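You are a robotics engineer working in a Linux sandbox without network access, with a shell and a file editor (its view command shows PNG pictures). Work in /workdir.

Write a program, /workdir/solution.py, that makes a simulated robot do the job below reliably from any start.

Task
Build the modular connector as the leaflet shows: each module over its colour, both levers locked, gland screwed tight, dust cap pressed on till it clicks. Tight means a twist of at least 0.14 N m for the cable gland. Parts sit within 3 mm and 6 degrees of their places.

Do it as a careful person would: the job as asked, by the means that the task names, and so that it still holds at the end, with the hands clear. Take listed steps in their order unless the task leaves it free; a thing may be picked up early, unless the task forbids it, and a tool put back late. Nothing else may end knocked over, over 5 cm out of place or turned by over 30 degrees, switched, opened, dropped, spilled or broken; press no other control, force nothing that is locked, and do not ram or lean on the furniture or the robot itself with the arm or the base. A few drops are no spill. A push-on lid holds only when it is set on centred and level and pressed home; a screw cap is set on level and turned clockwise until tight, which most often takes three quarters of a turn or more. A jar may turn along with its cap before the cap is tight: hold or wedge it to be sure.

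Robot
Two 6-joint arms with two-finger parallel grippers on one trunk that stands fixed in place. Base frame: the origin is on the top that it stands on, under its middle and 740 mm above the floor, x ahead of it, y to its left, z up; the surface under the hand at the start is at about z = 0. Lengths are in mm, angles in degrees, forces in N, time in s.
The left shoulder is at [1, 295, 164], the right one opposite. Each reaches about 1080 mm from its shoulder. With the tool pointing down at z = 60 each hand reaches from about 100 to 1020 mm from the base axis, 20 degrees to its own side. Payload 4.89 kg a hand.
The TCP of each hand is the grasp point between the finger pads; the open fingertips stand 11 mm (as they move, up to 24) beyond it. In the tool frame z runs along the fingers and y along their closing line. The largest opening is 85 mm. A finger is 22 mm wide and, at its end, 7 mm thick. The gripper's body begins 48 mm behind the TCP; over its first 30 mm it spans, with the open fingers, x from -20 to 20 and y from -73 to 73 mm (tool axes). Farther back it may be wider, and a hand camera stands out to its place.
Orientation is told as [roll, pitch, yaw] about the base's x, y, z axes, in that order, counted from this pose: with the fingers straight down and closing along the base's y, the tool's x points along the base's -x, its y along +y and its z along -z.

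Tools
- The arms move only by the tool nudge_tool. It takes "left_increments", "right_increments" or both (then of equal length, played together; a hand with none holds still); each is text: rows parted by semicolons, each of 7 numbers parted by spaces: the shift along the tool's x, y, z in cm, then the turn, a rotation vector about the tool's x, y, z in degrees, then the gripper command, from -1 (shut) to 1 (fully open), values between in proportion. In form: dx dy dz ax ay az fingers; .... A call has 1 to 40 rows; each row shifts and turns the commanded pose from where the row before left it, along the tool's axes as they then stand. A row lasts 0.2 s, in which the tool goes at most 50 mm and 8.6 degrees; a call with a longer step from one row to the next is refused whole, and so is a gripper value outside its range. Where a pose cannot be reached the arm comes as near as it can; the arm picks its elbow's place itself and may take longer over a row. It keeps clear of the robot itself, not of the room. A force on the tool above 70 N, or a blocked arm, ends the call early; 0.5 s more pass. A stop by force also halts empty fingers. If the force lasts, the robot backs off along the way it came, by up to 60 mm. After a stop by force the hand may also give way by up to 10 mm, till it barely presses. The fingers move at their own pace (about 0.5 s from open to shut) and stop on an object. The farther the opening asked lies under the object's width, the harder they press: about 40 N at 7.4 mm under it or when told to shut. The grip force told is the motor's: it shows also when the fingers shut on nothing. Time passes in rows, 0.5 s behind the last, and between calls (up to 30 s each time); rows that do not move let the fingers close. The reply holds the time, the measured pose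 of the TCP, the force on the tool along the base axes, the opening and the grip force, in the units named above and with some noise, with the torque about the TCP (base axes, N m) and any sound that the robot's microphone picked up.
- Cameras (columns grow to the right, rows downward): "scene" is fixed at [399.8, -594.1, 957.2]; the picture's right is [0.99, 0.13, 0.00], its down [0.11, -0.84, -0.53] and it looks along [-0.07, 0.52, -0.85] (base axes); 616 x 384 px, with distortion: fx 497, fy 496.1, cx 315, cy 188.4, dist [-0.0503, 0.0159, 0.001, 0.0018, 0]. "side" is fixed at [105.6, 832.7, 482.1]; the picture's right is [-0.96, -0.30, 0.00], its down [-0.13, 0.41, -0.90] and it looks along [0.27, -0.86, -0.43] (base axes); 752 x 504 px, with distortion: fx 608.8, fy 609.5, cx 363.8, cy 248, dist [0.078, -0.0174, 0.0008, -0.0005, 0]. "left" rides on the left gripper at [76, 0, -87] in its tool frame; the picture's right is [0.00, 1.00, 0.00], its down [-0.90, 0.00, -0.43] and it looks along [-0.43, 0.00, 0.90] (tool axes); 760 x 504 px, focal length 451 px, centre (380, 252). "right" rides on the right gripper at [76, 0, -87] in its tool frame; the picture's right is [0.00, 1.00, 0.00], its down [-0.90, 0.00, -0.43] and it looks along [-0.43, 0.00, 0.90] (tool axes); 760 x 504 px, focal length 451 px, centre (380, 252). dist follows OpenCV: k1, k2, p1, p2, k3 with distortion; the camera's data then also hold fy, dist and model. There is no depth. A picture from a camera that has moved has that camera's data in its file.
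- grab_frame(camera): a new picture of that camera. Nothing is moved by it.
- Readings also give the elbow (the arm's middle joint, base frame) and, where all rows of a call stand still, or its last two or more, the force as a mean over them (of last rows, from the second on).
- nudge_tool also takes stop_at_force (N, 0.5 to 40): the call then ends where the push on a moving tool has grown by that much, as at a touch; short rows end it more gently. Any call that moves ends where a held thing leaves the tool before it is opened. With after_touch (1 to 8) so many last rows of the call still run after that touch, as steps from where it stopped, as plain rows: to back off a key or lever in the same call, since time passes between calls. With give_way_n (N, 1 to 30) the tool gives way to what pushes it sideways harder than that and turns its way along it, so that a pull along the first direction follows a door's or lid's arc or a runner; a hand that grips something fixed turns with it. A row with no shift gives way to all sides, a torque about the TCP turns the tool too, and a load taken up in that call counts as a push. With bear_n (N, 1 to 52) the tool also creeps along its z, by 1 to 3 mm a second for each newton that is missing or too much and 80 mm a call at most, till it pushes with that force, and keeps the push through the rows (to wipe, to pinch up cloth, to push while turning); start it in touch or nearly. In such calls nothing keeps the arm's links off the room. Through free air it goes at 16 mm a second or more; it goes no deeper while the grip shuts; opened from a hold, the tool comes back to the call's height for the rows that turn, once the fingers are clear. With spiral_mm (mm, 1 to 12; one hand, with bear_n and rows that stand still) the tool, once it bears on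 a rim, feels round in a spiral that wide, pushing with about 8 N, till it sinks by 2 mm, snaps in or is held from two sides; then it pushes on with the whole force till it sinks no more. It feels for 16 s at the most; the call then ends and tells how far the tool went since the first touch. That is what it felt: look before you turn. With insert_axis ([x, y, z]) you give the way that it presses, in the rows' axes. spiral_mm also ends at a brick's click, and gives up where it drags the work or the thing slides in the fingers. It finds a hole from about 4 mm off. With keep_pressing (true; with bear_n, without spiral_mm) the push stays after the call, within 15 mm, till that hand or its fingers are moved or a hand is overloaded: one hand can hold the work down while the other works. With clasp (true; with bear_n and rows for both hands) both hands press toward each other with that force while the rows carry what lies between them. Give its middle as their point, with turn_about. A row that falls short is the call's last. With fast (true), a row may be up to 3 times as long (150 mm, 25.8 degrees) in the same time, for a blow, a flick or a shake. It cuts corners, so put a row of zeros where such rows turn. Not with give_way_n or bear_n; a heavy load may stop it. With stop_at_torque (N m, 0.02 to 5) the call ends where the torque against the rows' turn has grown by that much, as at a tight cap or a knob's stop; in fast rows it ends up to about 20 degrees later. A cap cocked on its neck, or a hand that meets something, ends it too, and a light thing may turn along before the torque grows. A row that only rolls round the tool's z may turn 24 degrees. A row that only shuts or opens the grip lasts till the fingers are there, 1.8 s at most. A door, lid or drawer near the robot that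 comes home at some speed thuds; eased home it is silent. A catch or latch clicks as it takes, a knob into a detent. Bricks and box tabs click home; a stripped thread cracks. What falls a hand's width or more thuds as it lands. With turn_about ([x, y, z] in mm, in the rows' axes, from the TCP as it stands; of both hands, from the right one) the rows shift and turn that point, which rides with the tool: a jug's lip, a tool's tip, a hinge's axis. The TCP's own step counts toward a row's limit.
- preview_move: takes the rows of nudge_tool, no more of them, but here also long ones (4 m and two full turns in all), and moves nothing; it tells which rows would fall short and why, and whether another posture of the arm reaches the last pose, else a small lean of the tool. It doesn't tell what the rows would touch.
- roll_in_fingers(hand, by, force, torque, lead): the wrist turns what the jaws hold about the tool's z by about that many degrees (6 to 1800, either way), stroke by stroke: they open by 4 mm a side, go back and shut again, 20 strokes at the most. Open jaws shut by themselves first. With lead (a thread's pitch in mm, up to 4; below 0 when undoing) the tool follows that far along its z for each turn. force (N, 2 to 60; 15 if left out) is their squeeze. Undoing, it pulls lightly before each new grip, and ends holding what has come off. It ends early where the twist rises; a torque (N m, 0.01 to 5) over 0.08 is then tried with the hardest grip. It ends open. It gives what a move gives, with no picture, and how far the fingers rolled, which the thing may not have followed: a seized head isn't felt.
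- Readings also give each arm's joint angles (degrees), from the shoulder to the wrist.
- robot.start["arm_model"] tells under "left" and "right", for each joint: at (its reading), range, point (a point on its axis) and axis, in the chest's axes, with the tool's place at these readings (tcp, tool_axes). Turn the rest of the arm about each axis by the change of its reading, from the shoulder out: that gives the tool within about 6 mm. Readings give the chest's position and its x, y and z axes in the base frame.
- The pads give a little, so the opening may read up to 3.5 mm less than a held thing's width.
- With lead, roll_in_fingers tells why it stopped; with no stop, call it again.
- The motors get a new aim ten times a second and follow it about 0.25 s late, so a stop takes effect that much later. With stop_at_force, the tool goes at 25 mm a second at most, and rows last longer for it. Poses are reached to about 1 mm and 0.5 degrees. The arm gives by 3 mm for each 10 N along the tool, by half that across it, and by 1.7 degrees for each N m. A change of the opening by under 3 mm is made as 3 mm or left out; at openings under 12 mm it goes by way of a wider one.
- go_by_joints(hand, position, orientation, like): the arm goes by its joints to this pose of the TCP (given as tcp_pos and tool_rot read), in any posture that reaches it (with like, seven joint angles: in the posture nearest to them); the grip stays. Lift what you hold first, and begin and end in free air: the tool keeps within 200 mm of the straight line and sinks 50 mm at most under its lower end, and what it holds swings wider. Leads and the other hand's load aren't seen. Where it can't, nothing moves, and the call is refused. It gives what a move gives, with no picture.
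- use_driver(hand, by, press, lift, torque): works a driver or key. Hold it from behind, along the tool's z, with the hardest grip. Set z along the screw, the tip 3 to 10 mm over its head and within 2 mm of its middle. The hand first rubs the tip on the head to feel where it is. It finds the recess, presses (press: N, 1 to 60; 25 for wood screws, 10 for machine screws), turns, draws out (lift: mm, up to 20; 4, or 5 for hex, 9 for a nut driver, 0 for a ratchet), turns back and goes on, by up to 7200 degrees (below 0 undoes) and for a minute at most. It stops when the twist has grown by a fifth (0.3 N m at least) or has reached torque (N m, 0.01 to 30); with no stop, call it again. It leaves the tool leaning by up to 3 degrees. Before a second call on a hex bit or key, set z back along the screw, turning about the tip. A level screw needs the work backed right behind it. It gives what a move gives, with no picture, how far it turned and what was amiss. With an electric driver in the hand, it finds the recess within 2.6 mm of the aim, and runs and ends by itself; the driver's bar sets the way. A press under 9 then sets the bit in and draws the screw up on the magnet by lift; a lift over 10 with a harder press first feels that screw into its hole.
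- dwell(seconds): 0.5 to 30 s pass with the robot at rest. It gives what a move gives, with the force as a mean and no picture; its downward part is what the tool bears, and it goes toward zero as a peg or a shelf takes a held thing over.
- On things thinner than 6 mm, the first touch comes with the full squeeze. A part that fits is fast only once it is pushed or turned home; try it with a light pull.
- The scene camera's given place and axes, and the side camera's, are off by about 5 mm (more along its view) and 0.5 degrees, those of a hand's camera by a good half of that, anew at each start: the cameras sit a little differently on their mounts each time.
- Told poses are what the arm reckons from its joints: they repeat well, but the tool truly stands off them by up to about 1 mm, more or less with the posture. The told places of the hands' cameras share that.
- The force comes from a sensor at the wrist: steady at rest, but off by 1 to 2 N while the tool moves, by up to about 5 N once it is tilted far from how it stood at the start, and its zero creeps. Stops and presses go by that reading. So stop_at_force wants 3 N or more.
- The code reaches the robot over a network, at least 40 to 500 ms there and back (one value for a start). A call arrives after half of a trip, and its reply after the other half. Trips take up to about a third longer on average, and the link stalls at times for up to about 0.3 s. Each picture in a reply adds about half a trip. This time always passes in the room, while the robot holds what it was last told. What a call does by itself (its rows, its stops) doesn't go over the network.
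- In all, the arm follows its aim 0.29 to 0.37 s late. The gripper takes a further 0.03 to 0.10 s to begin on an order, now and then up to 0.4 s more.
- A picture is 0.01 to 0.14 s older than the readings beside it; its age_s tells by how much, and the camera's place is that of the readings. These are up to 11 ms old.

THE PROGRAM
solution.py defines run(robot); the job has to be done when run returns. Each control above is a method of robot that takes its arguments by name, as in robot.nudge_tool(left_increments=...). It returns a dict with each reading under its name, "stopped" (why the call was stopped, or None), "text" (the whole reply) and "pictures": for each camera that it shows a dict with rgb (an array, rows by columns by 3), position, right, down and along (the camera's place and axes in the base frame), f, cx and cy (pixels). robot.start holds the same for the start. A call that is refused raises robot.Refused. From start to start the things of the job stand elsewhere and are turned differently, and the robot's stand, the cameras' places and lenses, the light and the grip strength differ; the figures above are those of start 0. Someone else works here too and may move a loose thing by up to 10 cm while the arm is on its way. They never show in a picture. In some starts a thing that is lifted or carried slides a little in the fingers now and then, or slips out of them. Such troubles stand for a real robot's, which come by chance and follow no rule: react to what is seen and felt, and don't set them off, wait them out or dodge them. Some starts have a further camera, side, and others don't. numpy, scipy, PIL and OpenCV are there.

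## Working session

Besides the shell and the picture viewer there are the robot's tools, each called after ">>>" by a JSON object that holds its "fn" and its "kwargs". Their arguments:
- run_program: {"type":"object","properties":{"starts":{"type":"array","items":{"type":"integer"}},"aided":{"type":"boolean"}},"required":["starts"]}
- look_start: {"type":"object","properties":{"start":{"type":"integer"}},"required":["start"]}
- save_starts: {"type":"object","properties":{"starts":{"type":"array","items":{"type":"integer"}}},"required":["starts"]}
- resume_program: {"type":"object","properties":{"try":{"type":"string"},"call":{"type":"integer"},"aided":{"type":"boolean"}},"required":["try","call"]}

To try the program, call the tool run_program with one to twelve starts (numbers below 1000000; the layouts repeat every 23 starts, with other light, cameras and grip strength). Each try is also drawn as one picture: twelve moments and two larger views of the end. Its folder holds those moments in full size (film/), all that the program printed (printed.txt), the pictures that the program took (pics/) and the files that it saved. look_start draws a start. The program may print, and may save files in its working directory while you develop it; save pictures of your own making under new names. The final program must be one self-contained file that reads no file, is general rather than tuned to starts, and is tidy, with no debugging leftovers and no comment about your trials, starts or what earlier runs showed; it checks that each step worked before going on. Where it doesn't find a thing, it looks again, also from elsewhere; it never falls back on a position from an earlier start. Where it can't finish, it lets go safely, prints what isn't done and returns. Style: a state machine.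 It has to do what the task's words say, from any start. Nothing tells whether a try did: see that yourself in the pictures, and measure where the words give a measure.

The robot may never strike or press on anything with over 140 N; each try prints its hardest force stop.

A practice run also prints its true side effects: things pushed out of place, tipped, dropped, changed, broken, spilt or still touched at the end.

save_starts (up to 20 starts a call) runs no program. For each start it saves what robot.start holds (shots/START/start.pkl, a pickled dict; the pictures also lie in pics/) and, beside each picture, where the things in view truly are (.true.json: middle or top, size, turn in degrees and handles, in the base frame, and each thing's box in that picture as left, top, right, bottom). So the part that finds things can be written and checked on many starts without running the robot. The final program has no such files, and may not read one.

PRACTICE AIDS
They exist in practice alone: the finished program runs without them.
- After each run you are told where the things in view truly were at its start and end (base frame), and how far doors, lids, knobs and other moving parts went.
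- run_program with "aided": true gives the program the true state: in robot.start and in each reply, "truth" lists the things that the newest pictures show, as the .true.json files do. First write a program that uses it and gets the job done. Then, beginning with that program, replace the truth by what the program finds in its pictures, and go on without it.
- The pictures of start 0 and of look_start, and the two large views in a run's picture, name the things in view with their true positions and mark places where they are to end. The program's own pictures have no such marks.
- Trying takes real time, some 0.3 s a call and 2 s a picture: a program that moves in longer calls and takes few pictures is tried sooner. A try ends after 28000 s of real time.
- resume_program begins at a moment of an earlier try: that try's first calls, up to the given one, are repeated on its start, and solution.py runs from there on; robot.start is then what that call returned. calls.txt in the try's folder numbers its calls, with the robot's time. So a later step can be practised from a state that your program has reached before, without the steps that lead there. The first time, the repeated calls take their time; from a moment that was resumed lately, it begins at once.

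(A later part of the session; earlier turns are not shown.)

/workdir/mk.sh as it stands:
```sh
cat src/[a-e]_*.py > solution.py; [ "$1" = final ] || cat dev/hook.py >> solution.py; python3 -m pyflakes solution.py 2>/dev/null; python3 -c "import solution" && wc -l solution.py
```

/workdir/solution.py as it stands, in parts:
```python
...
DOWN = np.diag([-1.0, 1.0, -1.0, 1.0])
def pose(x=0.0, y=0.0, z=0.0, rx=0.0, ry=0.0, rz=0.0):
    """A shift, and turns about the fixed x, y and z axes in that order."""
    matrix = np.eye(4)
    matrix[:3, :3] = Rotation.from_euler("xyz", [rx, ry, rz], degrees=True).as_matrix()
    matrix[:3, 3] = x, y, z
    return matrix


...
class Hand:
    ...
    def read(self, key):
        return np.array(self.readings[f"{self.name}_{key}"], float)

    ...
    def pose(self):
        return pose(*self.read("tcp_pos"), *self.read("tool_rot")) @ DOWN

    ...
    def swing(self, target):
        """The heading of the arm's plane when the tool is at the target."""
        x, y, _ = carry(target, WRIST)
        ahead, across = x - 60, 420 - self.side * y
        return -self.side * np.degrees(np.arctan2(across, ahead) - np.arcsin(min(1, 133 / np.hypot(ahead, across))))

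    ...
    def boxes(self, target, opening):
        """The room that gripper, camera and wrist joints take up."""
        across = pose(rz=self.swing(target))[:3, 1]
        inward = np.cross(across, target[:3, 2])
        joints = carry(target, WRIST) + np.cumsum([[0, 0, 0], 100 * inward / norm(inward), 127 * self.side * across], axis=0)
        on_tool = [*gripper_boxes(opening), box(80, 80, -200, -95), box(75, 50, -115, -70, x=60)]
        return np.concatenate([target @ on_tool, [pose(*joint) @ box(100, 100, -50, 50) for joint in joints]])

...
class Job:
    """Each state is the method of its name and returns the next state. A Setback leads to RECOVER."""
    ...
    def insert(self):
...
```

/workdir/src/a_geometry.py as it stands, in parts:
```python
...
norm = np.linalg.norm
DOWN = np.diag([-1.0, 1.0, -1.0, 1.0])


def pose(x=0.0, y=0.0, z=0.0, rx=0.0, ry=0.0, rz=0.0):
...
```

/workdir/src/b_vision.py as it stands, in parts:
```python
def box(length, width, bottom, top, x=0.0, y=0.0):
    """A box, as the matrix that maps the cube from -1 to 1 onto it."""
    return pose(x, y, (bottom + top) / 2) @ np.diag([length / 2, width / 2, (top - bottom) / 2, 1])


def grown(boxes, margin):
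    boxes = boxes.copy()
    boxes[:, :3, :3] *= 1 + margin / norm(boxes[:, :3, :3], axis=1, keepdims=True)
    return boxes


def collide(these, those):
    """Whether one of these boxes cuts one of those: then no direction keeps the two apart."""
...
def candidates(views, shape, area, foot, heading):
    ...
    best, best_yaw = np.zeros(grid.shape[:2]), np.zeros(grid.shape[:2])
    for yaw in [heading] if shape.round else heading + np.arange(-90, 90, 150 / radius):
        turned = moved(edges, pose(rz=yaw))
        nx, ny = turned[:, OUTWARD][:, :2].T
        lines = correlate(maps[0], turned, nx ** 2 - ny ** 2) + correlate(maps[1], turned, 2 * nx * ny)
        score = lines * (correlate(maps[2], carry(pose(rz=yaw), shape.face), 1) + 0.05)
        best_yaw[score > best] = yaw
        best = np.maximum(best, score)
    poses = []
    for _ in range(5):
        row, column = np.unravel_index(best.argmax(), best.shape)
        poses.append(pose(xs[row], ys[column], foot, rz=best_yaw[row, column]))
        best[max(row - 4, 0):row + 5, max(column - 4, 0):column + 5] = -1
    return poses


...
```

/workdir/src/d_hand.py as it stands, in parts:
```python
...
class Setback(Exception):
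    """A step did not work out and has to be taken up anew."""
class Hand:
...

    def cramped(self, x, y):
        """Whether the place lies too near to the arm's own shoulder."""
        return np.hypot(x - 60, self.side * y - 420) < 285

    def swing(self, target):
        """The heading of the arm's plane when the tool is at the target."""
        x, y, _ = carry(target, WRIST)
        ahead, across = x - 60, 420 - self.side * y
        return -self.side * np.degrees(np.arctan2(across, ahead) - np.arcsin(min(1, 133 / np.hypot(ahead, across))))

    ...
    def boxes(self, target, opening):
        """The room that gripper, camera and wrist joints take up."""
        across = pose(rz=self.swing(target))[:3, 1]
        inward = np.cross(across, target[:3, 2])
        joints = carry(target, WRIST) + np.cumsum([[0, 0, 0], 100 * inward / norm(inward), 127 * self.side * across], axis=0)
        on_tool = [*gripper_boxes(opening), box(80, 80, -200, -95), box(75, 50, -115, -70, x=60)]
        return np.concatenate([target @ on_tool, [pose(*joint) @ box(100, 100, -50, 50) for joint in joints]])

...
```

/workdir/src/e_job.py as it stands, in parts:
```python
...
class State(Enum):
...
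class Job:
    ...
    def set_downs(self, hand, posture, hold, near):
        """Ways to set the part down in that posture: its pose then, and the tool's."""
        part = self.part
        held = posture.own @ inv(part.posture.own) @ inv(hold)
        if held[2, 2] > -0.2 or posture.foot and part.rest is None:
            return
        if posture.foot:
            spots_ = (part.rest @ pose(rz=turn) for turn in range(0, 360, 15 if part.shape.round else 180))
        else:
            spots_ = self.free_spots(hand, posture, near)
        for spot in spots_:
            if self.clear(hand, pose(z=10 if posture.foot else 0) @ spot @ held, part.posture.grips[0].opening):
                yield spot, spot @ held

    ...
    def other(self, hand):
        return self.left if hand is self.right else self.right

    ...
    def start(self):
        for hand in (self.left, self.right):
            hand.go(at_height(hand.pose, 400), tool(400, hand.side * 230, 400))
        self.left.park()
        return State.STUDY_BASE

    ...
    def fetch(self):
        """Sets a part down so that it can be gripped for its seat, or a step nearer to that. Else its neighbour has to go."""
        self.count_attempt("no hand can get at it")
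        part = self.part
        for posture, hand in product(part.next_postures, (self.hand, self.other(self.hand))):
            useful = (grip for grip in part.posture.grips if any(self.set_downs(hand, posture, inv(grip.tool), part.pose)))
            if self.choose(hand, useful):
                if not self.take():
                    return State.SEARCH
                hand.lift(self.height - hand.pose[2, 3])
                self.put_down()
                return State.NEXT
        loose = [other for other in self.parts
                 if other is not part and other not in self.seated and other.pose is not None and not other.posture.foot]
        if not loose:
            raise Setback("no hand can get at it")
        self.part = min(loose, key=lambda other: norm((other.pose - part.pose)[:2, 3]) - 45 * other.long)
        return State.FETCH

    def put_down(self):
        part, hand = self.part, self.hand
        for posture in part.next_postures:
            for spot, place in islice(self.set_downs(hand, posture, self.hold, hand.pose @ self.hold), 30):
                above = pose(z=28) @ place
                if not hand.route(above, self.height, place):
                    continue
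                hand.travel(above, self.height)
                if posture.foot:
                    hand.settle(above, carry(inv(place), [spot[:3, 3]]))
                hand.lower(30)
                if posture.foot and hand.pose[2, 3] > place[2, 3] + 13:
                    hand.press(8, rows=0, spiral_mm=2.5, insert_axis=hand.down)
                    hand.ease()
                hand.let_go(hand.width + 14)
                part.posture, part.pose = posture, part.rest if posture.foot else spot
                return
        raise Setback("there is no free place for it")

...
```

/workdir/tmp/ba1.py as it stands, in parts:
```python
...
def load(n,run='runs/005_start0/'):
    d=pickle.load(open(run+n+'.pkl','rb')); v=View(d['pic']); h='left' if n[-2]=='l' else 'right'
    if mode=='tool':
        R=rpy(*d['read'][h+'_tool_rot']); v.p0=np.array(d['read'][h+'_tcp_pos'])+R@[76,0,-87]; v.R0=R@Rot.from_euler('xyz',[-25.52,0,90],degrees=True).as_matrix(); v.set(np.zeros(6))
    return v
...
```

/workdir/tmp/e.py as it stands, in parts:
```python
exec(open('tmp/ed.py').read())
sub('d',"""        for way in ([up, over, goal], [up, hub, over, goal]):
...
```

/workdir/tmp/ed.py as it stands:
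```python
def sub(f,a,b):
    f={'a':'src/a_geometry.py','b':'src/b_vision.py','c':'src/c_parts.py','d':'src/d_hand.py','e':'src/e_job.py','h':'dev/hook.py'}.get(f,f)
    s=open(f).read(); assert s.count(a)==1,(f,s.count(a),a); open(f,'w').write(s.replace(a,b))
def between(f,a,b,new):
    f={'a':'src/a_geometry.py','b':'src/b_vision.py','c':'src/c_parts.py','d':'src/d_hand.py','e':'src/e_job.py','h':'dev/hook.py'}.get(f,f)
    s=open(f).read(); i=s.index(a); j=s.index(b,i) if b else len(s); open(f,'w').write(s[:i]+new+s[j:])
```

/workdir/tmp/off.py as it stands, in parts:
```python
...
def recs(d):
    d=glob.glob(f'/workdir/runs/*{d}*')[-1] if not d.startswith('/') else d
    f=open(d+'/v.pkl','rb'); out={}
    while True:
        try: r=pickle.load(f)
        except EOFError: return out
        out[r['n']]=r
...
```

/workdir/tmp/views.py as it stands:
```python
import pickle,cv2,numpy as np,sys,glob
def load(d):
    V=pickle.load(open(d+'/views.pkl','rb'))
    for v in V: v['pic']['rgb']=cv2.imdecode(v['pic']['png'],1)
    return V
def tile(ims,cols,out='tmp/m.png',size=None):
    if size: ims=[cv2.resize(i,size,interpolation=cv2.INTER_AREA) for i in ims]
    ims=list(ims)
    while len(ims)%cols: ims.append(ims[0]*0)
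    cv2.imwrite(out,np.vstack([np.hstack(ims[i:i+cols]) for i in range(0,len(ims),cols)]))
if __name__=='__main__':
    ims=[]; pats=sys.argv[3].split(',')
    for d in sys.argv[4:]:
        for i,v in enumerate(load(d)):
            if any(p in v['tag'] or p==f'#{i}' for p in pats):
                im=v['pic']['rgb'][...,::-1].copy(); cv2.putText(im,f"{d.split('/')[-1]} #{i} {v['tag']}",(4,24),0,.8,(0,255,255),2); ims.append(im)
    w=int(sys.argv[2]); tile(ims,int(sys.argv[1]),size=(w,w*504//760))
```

```bash
cd /workdir && grep -c 'joints = carry' runs/040_start62/solution.py runs/041_start62/solution.py; cat tmp/off.py; python3 - <<'E'
exec(open('/workdir/tmp/off.py').read())
for d in ('037_start62','040_start62','041_start62'):
    R=recs('/workdir/runs/'+d); last=None
    for n,r in R.items():
        for t in r['truth'] or []:
            if 'gland' in t['name'] and t['centre']!=last: print(d,n,r['tag'],t['centre'],t['tilt']); last=t['centre']
E
grep -n 'find \[' runs/040_start62/log.txt | head -16; grep -n 'find \[' runs/037_start62/log.txt | head -16
```

```text
runs/040_start62/solution.py:1
runs/041_start62/solution.py:1
import sys,glob,time; sys.path.insert(0,'/workdir/tmp')
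from views import load,tile
for f in sorted(glob.glob('/workdir/src/[abc]_*.py')): exec(open(f).read())
np.set_printoptions(precision=2,suppress=True,linewidth=190)
DIRS=sorted(glob.glob('/workdir/runs/023_start*'))
class H: pass
def views(d):
    hands={n:H() for n in('left','right')}; out=[]
    for h in hands.values(): h.mount=CAMERA.copy(); h.calibrated=False
    for v in load(d):
        h=hands[v['hand']]; h.pose=v['tool']; h.width=v['width']; w=View(v['pic'],h); w.tag=v['tag']; w.truth={t['name']:t for t in v['truth']}; out.append(w)
    return out,hands
SH={'base housing':BASE,'module frame':FRAME,'profile gasket':GASKET,'connector hood':HOOD,'cable gland':GLAND,'dust cap':CAP,'guide bush':BUSH,
    **{n+' module':MODULES[c] for n,c in zip('power pin air signal control earth'.split(),MODULES)}}
def tp(t): return pose(*t['centre'][:2],t['foot_top_z'][0],rz=t['yaw'])
def xyr(P): return np.array([P[0,3],P[1,3],yaw_of(P)])
def p6(P): return np.r_[P[:3,3],rotvec(P)]
def draw(v,shape,P,im=None,k=1,crop=None):
    im=cv2.resize(v.image[...,::-1].clip(0,255).astype(np.uint8),None,fx=k,fy=k,interpolation=cv2.INTER_CUBIC) if im is None else im
    pl=inv(v.camera)@P; e=moved(shape.edges,pl); ok=(-(e[:,POINT]*e[:,OUTWARD]).sum(1)*e[:,SIDE]>=0)&v.shows(e[:,POINT],pl@shape.solids)
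    for p in v.pixels(e[ok,POINT]): cv2.circle(im,tuple(np.round(((p+.5)*k-.5)*16).astype(int)),16,(255,0,255),-1,cv2.LINE_AA,4)
    if crop:
        c=((v.pixels(e[:,POINT]).mean(0)+.5)*k); im=cv2.getRectSubPix(im,crop,tuple(map(float,np.round(c)+.5)))
    return im
import pickle
def recs(d):
    d=glob.glob(f'/workdir/runs/*{d}*')[-1] if not d.startswith('/') else d
    f=open(d+'/v.pkl','rb'); out={}
    while True:
        try: r=pickle.load(f)
        except EOFError: return out
        out[r['n']]=r
def mkview(r):
    h=H(); h.mount=r['mount']; h.pose=r['tool']; h.width=r['width']; h.calibrated=True; h.name=r['hand']
    v=View({**r['pic'],'rgb':cv2.imdecode(r['pic']['png'],1)[...,::-1]},h); v.r=r; v.truth={t['name']:t for t in r['truth'] or []}; return v
def label(im,t): cv2.putText(im,t,(4,20),0,.65,(0,255,255),2); return im
18:    find [(0.94, [259.0, -22.0, -79.0]), (0.68, [261.0, -28.0, -79.0])]
35:    find [(0.83, [374.0, -80.0, -90.0]), (0.34, [533.0, -70.0, -87.0])]
36:    find [(0.88, [172.0, 154.0, -99.0]), (0.86, [172.0, 154.0, -99.0])]
37:    find [(0.8, [385.0, -169.0, -79.0]), (0.6, [539.0, 34.0, -11.0])]
38:    find [(0.9, [243.0, -194.0, -75.0]), (0.58, [232.0, -196.0, -75.0])]
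39:    find [(0.98, [321.0, -221.0, -102.0]), (0.48, [338.0, -224.0, -101.0])]
40:    find [(1.0, [218.0, -316.0, -113.0]), (0.33, [519.0, 12.0, -12.0])]
41:    find [(0.99, [440.0, -255.0, -103.0]), (0.7, [448.0, -256.0, -103.0])]
42:    find [(0.92, [181.0, -236.0, -76.0]), (0.26, [190.0, -234.0, -77.0])]
43:    find [(0.73, [305.0, 164.0, -1.0]), (0.4, [297.0, 163.0, -1.0])]
44:    find [(0.88, [450.0, 253.0, -80.0]), (0.44, [450.0, 256.0, -80.0])]
45:    find [(0.75, [115.0, 367.0, 0.0]), (0.75, [176.0, 363.0, 0.0])]
46:    find [(0.89, [336.0, 54.0, 0.0]), (0.89, [336.0, 54.0, 0.0])]
18:    find [(0.94, [259.0, -22.0, -79.0]), (0.68, [259.0, -16.0, -79.0])]
35:    find [(0.91, [171.0, 153.0, -99.0]), (0.91, [171.0, 153.0, -99.0])]
36:    find [(0.83, [373.0, -80.0, -90.0]), (0.3, [533.0, -87.0, -88.0])]
37:    find [(0.79, [385.0, -170.0, -79.0]), (0.62, [538.0, 34.0, -11.0])]
38:    find [(0.9, [242.0, -194.0, -75.0]), (0.61, [253.0, -191.0, -75.0])]
39:    find [(0.98, [321.0, -222.0, -101.0]), (0.47, [304.0, -217.0, -102.0])]
40:    find [(1.0, [218.0, -316.0, -113.0]), (0.84, [223.0, -318.0, -113.0])]
41:    find [(0.99, [439.0, -255.0, -102.0]), (0.68, [448.0, -256.0, -102.0])]
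42:    find [(0.95, [180.0, -237.0, -77.0]), (0.28, [170.0, -239.0, -77.0])]
43:    find [(0.75, [304.0, 163.0, -1.0]), (0.41, [309.0, 163.0, -1.0])]
44:    find [(0.89, [449.0, 253.0, -80.0]), (0.44, [449.0, 256.0, -80.0])]
45:    find [(0.73, [175.0, 363.0, 0.0]), (0.32, [545.0, -1.0, -0.0])]
46:    find [(0.89, [336.0, 54.0, 0.0]), (0.89, [336.0, 54.0, 0.0])]Traceback (most recent call last):
  File "<stdin>", line 3, in <module>
  File "<string>", line 28, in recs
FileNotFoundError: [Errno 2] No such file or directory: '/workdir/runs/037_start62/v.pkl'
```

```bash
cd /workdir && cat > tmp/t6.py <<'E'
import sys; sys.path.insert(0,'/workdir')
import os; os.chdir('/workdir/tmp')
import solution as S, pickle, base64, numpy as np
from solution import *
class R: start={}; Refused=Exception
J=Job(R); h=J.left
T=pose(465.6,-164.5,54.6,-1.1,57.8,79.7)@DOWN
print(h.swing(T)); print(h.boxes(T,38)[-3:,:3,3])
E
python3 tmp/t6.py; ls shots/*/pics | head -12; python3 - <<'E'
import json,glob
for s in (16,):
    t=json.load(open(glob.glob(f'/workdir/shots/{s}/pics/*scene.true.json')[0]))
    for x in (t if isinstance(t,list) else t.get('things',t)): print({k:x[k] for k in x if k in('name','centre','size','yaw','top')})
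E
```

```text
-27.90164143639833
[[497.64  37.77 183.53]
 [419.05  79.38 137.78]
 [478.48 191.62 137.78]]
shots/0/pics:
000_left.json
000_left.png
000_left.true.json
000_right.json
000_right.png
000_right.true.json
000_scene.json
000_scene.png
000_scene.true.json
000_side.json
000_side.png
{'name': 'base housing', 'centre': [259.0, -25.0, 17.0], 'size': [168.0, 50.0, 34.0], 'yaw': -79.0}
{'name': 'module frame', 'centre': [173.0, 153.0, 13.0], 'size': [132.0, 41.0, 26.0], 'yaw': -99.0}
{'name': 'guide pin', 'centre': [375.0, -60.0, 29.0], 'size': [11.0, 11.0, 45.0], 'yaw': -90.0}
{'name': 'guide bush', 'centre': [375.0, -100.0, 25.0], 'size': [11.0, 11.0, 37.0], 'yaw': -90.0}
{'name': 'power module', 'centre': [386.0, -170.0, 18.0], 'size': [16.0, 38.0, 35.0], 'yaw': -79.0}
{'name': 'pin module', 'centre': [242.0, -194.0, 18.0], 'size': [16.0, 38.0, 35.0], 'yaw': -75.0}
{'name': 'air module', 'centre': [322.0, -222.0, 18.0], 'size': [16.0, 38.0, 35.0], 'yaw': -102.0}
{'name': 'signal module', 'centre': [219.0, -317.0, 18.0], 'size': [16.0, 38.0, 35.0], 'yaw': -113.0}
{'name': 'control module', 'centre': [441.0, -255.0, 18.0], 'size': [16.0, 38.0, 35.0], 'yaw': -102.0}
{'name': 'earth module', 'centre': [181.0, -237.0, 18.0], 'size': [16.0, 38.0, 35.0], 'yaw': -76.0}
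{'name': 'profile gasket', 'centre': [306.0, 163.0, 11.0], 'size': [141.0, 50.0, 6.0], 'yaw': -1.0}
{'name': 'connector hood', 'centre': [451.0, 252.0, 29.0], 'size': [141.0, 58.0, 58.0], 'yaw': -80.0}
{'name': 'cable gland', 'centre': [176.0, 362.0, 23.0], 'size': [30.0, 35.0, 46.0], 'yaw': -77.0}
{'name': 'dust cap', 'centre': [337.0, 53.0, 7.0], 'size': [24.0, 24.0, 14.0], 'yaw': -58.0}
{'name': 'leaflet', 'centre': [619.0, 70.0, 133.0], 'size': [420.0, 193.0, 265.0], 'yaw': -88.0}
{'name': 'parts carton', 'centre': [695.0, -420.0, 75.0], 'size': [280.0, 200.0, 150.0], 'yaw': -92.0}
```

View /workdir/runs/040_start62/film.png

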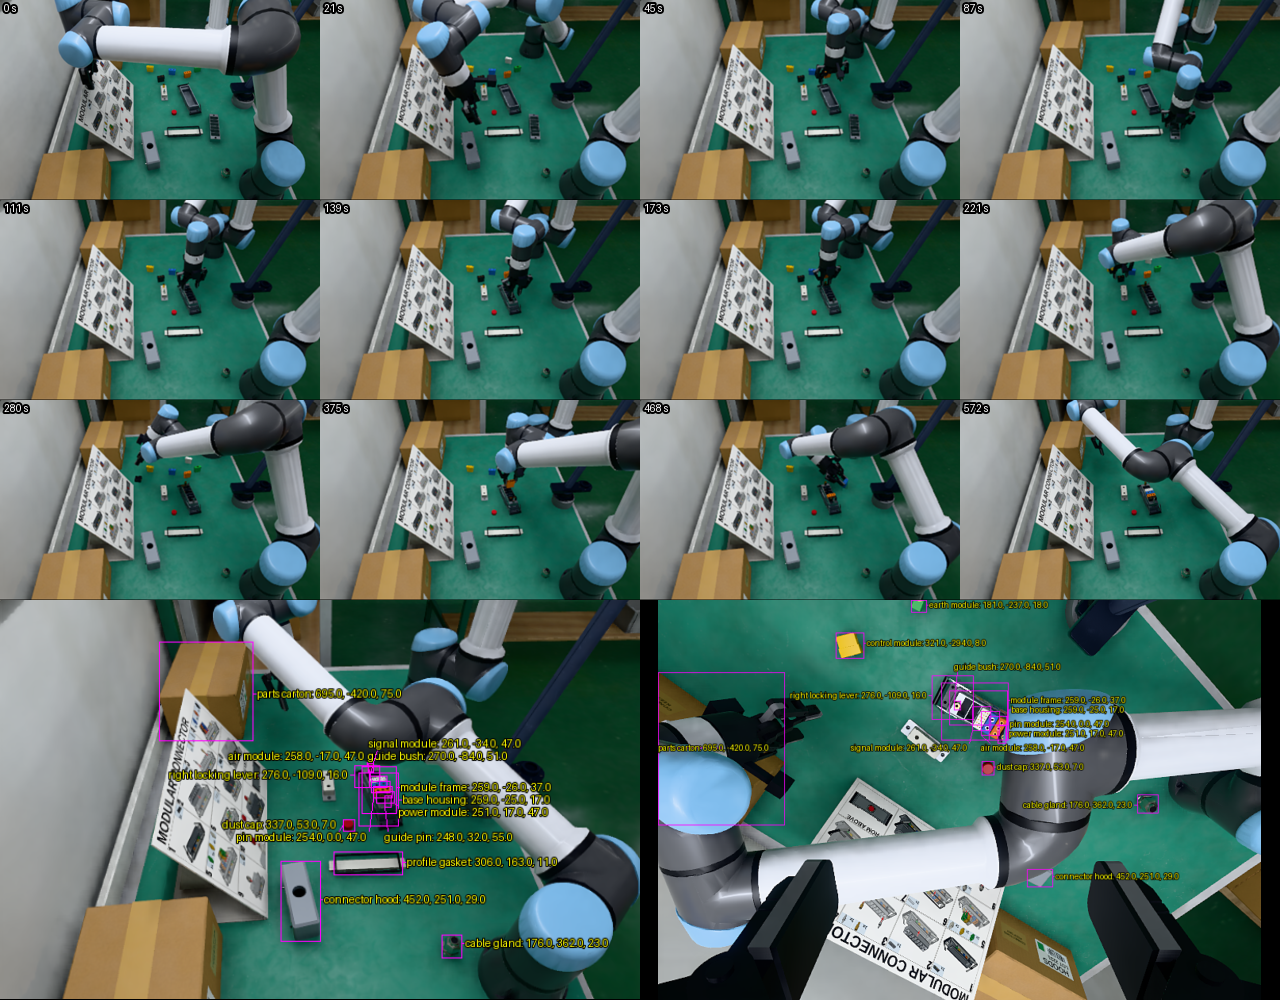

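```bash
cd /workdir && cat > solution.py <<'E'
import cv2
def run(robot):
    print(robot.start['text'])
    for c in ('scene','side','right'):
        try:
            p=robot.grab_frame(camera=c)['pictures'][c]; cv2.imwrite(f'my_{c}.png',p['rgb'][...,::-1])
        except Exception as e: print(e)
E
```

```text
(no output)
```

>>> {"fn": "resume_program", "kwargs": {"try": "040_start62", "call": 224, "aided": true}}

```text
start 62: the program ran to its end; ended at 299 s after 3 calls; force stops 0; side effects: mc black is still touched; picture: runs/042_start62/film.png
truly, at the start (base frame, mm): base housing middle [259.0, -25.0, 17.0], turned -79.0 degrees; module frame middle [173.0, 153.0, 13.0], turned -99.0 degrees; guide pin middle [375.0, -60.0, 29.0], turned -90.0 degrees; guide bush middle [375.0, -100.0, 25.0], turned -90.0 degrees; power module middle [386.0, -170.0, 18.0], turned -79.0 degrees; pin module middle [242.0, -194.0, 18.0], turned -75.0 degrees; air module middle [322.0, -222.0, 18.0], turned -102.0 degrees; signal module middle [219.0, -317.0, 18.0], turned -113.0 degrees; control module middle [441.0, -255.0, 18.0], turned -102.0 degrees; earth module middle [181.0, -237.0, 18.0], turned -76.0 degrees; profile gasket middle [306.0, 163.0, 11.0], turned -1.0 degrees; connector hood middle [451.0, 252.0, 29.0], turned -80.0 degrees; cable gland middle [176.0, 362.0, 23.0], turned -77.0 degrees; dust cap middle [337.0, 53.0, 7.0], turned -58.0 degrees; leaflet middle [619.0, 70.0, 133.0], turned -88.0 degrees; parts carton middle [695.0, -420.0, 75.0], turned -92.0 degrees
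truly, at the end (base frame, mm): base housing middle [259.0, -25.0, 17.0], turned -79.0 degrees; module frame middle [259.0, -25.0, 37.0], turned -79.0 degrees; guide pin middle [247.0, 33.0, 55.0], turned -79.0 degrees; guide bush middle [270.0, -83.0, 51.0], turned -79.0 degrees; power module middle [463.0, -182.0, 38.0], turned 80.0 degrees; pin module middle [242.0, -194.0, 18.0], turned -75.0 degrees; air module middle [322.0, -222.0, 18.0], turned -102.0 degrees; signal module middle [219.0, -317.0, 18.0], turned -113.0 degrees; control module middle [441.0, -255.0, 18.0], turned -102.0 degrees; earth module middle [181.0, -237.0, 18.0], turned -76.0 degrees; profile gasket middle [306.0, 163.0, 11.0], turned -1.0 degrees; connector hood middle [452.0, 251.0, 29.0], turned -80.0 degrees; cable gland middle [176.0, 362.0, 23.0], turned -77.0 degrees; dust cap middle [337.0, 53.0, 7.0], turned -58.0 degrees; right locking lever middle [276.0, -109.0, 16.0], turned to -0.0 degrees (shut 0.0, open 52.0); leaflet middle [619.0, 70.0, 133.0], turned -88.0 degrees
truly, parts that move: right locking lever turns from 0 (shut) to 52 (open) degrees: -0 at the start, -0 to -0 on the way, -0 at the end; left locking lever turns from 0 (shut) to 52 (open) degrees: -0 at the start, -0 to -0 on the way, -0 at the end
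clock: 298.4
left_tcp_pos: [465.6, -164.4, 54.5]
left_tool_rot: [-1.1, 57.8, 79.7]
left_ft_force: [0.9, -1.6, 0.9]
left_wrist_torque: [0.17, 0.13, -0.3]
left_gripper_width: 38.0
left_grip_force: 43.8
left_joint angles: [27.8, 42.0, 0.0, 108.7, 177.8, 36.7, 121.9]
left_elbow: [307.9, 281.0, 480.0]
right_tcp_pos: [226.2, -106.4, 620.1]
right_tool_rot: [-0.2, -0.1, 39.6]
right_ft_force: [0.3, -0.8, 0.3]
right_wrist_torque: [0.13, 0.03, 0.01]
right_gripper_width: 85.2
right_grip_force: 0.0
right_joint angles: [40.0, -6.8, 0.0, 52.0, 45.4, 90.2, 0.4]
right_elbow: [17.2, -446.9, 586.1]
left joints allow a turn about the tool's z of: [290.0, -50.0]
the left forearm leant on something, up to 81 N
chest position: [0.2, 0.2, 163.8]
chest axes: [[1.0, 0.0, 0.0], [0.0, 1.0, 0.0], [0.0, 0.0, 1.0]]
hardest press of base, trunk or arm so far: 81 N
stops so far: 1
stopped in row 10 (left hand): the arm was blocked (forearm on something outside); the commanded pose is now the measured one
```

```bash
cd /workdir && python3 - <<'E'
import cv2,numpy as np,glob
ims=[cv2.imread(f) for f in sorted(glob.glob('runs/042_start62/my_*.png'))]
ims=[cv2.resize(i,(700,int(700*i.shape[0]/i.shape[1]))) for i in ims]
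h=max(i.shape[0] for i in ims)
cv2.imwrite('tmp/m.png',np.hstack([np.pad(i,((0,h-i.shape[0]),(0,0),(0,0))) for i in ims]))
E
```

```text
(no output)
```

View /workdir/tmp/m.png

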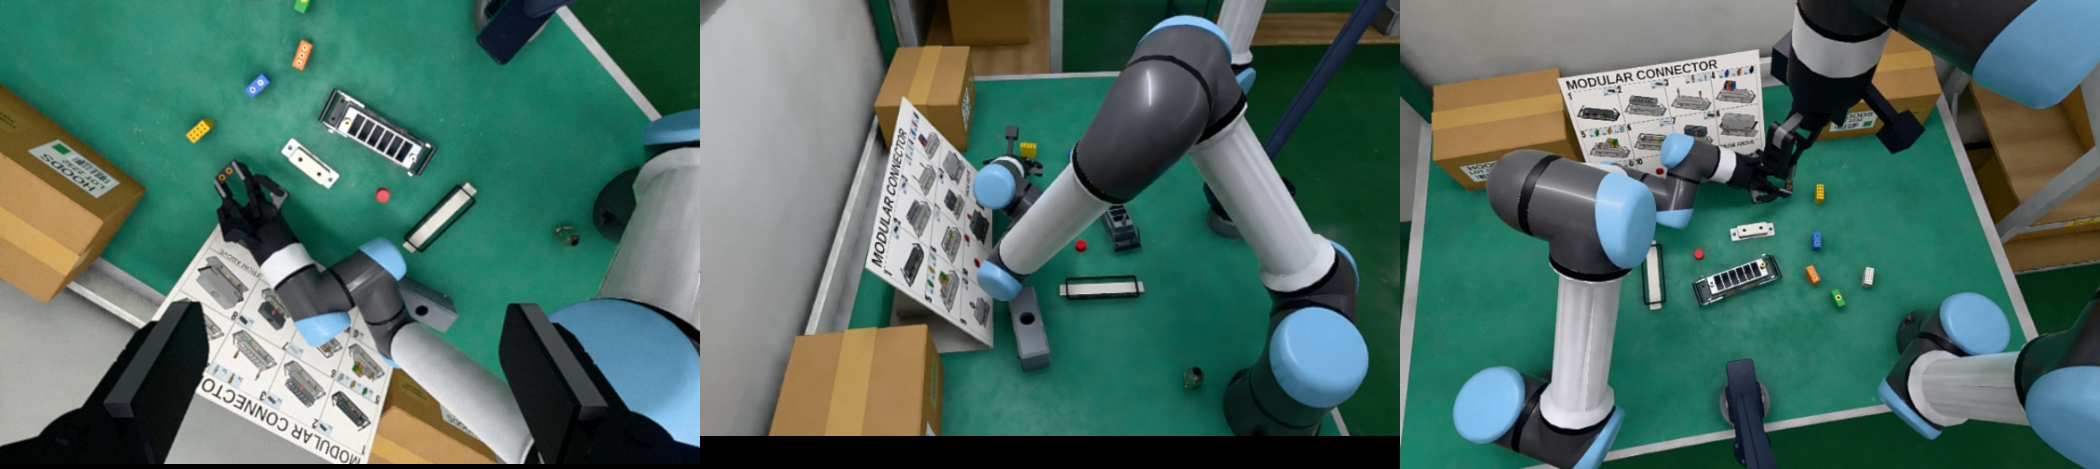

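```bash
cd /workdir && python3 - <<'E'
exec(open('tmp/ed.py').read())
sub('d',"[pose(*joint) @ box(100, 100, -50, 50) for joint in joints]])","[pose(*joint) @ box(size, size, -size / 2, 50) for joint, size in zip(joints, (100, 100, 180))]])")
sub('d','''"""The room that gripper, camera and wrist joints take up."""''','''"""The room that gripper, camera, wrist joints and the end of the forearm take up."""''')
sub('d','''        return np.concatenate([target @ on_tool, [pose(*joint) @ box(size, size, -size / 2, 50) for joint, size in zip(joints, (100, 100, 180))]])''',
'''        on_arm = [pose(*joint) @ box(size, size, -size / 2, 50) for joint, size in zip(joints, (100, 100, 180))]
        return np.concatenate([target @ on_tool, on_arm])''')
sub('d','''    def cramped(self, x, y):
        """Whether the place lies too near to the arm's own shoulder."""
        return np.hypot(x - 60, self.side * y - 420) < 285
''','''    def cramped(self, x, y):
        """Whether the place lies too near to the arm's own shoulder."""
        return np.hypot(x - SHOULDER[0], self.side * y - SHOULDER[1]) < 285
''')
sub('d',"ahead, across = x - 60, 420 - self.side * y","ahead, across = x - SHOULDER[0], SHOULDER[1] - self.side * y")
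sub('a',"DOWN = np.diag([-1.0, 1.0, -1.0, 1.0])\n","DOWN = np.diag([-1.0, 1.0, -1.0, 1.0])\nSHOULDER = (60, 420)  # where the left arm stands on the bench; the right one is its mirror image\n")
sub('b',"    poses = []\n    for _ in range(5):","    best[norm(abs(grid[..., :2]) - SHOULDER, axis=2) < 95] = 0\n    poses = []\n    for _ in range(5):")
between('e',"        loose = [other for other in self.parts","    def put_down",'''        neighbours = [other for other in self.parts
                      if other is not part and other not in self.seated and other.pose is not None and not other.posture.foot
                      and collide(part.pose @ grown(part.posture.shape.solids, 90), other.pose @ other.posture.shape.solids)]
        if not neighbours:
            part.pose = None
            raise Setback("no hand can get at it")
        self.part = min(neighbours, key=lambda other: norm((other.pose - part.pose)[:2, 3]) - 45 * other.long)
        return State.FETCH

''')
sub('e',"spots_ = (part.rest","places = (part.rest"); sub('e',"spots_ = self.free","places = self.free"); sub('e',"for spot in spots_:","for spot in places:")
E
sh mk.sh
```

```text
1546 solution.py
```

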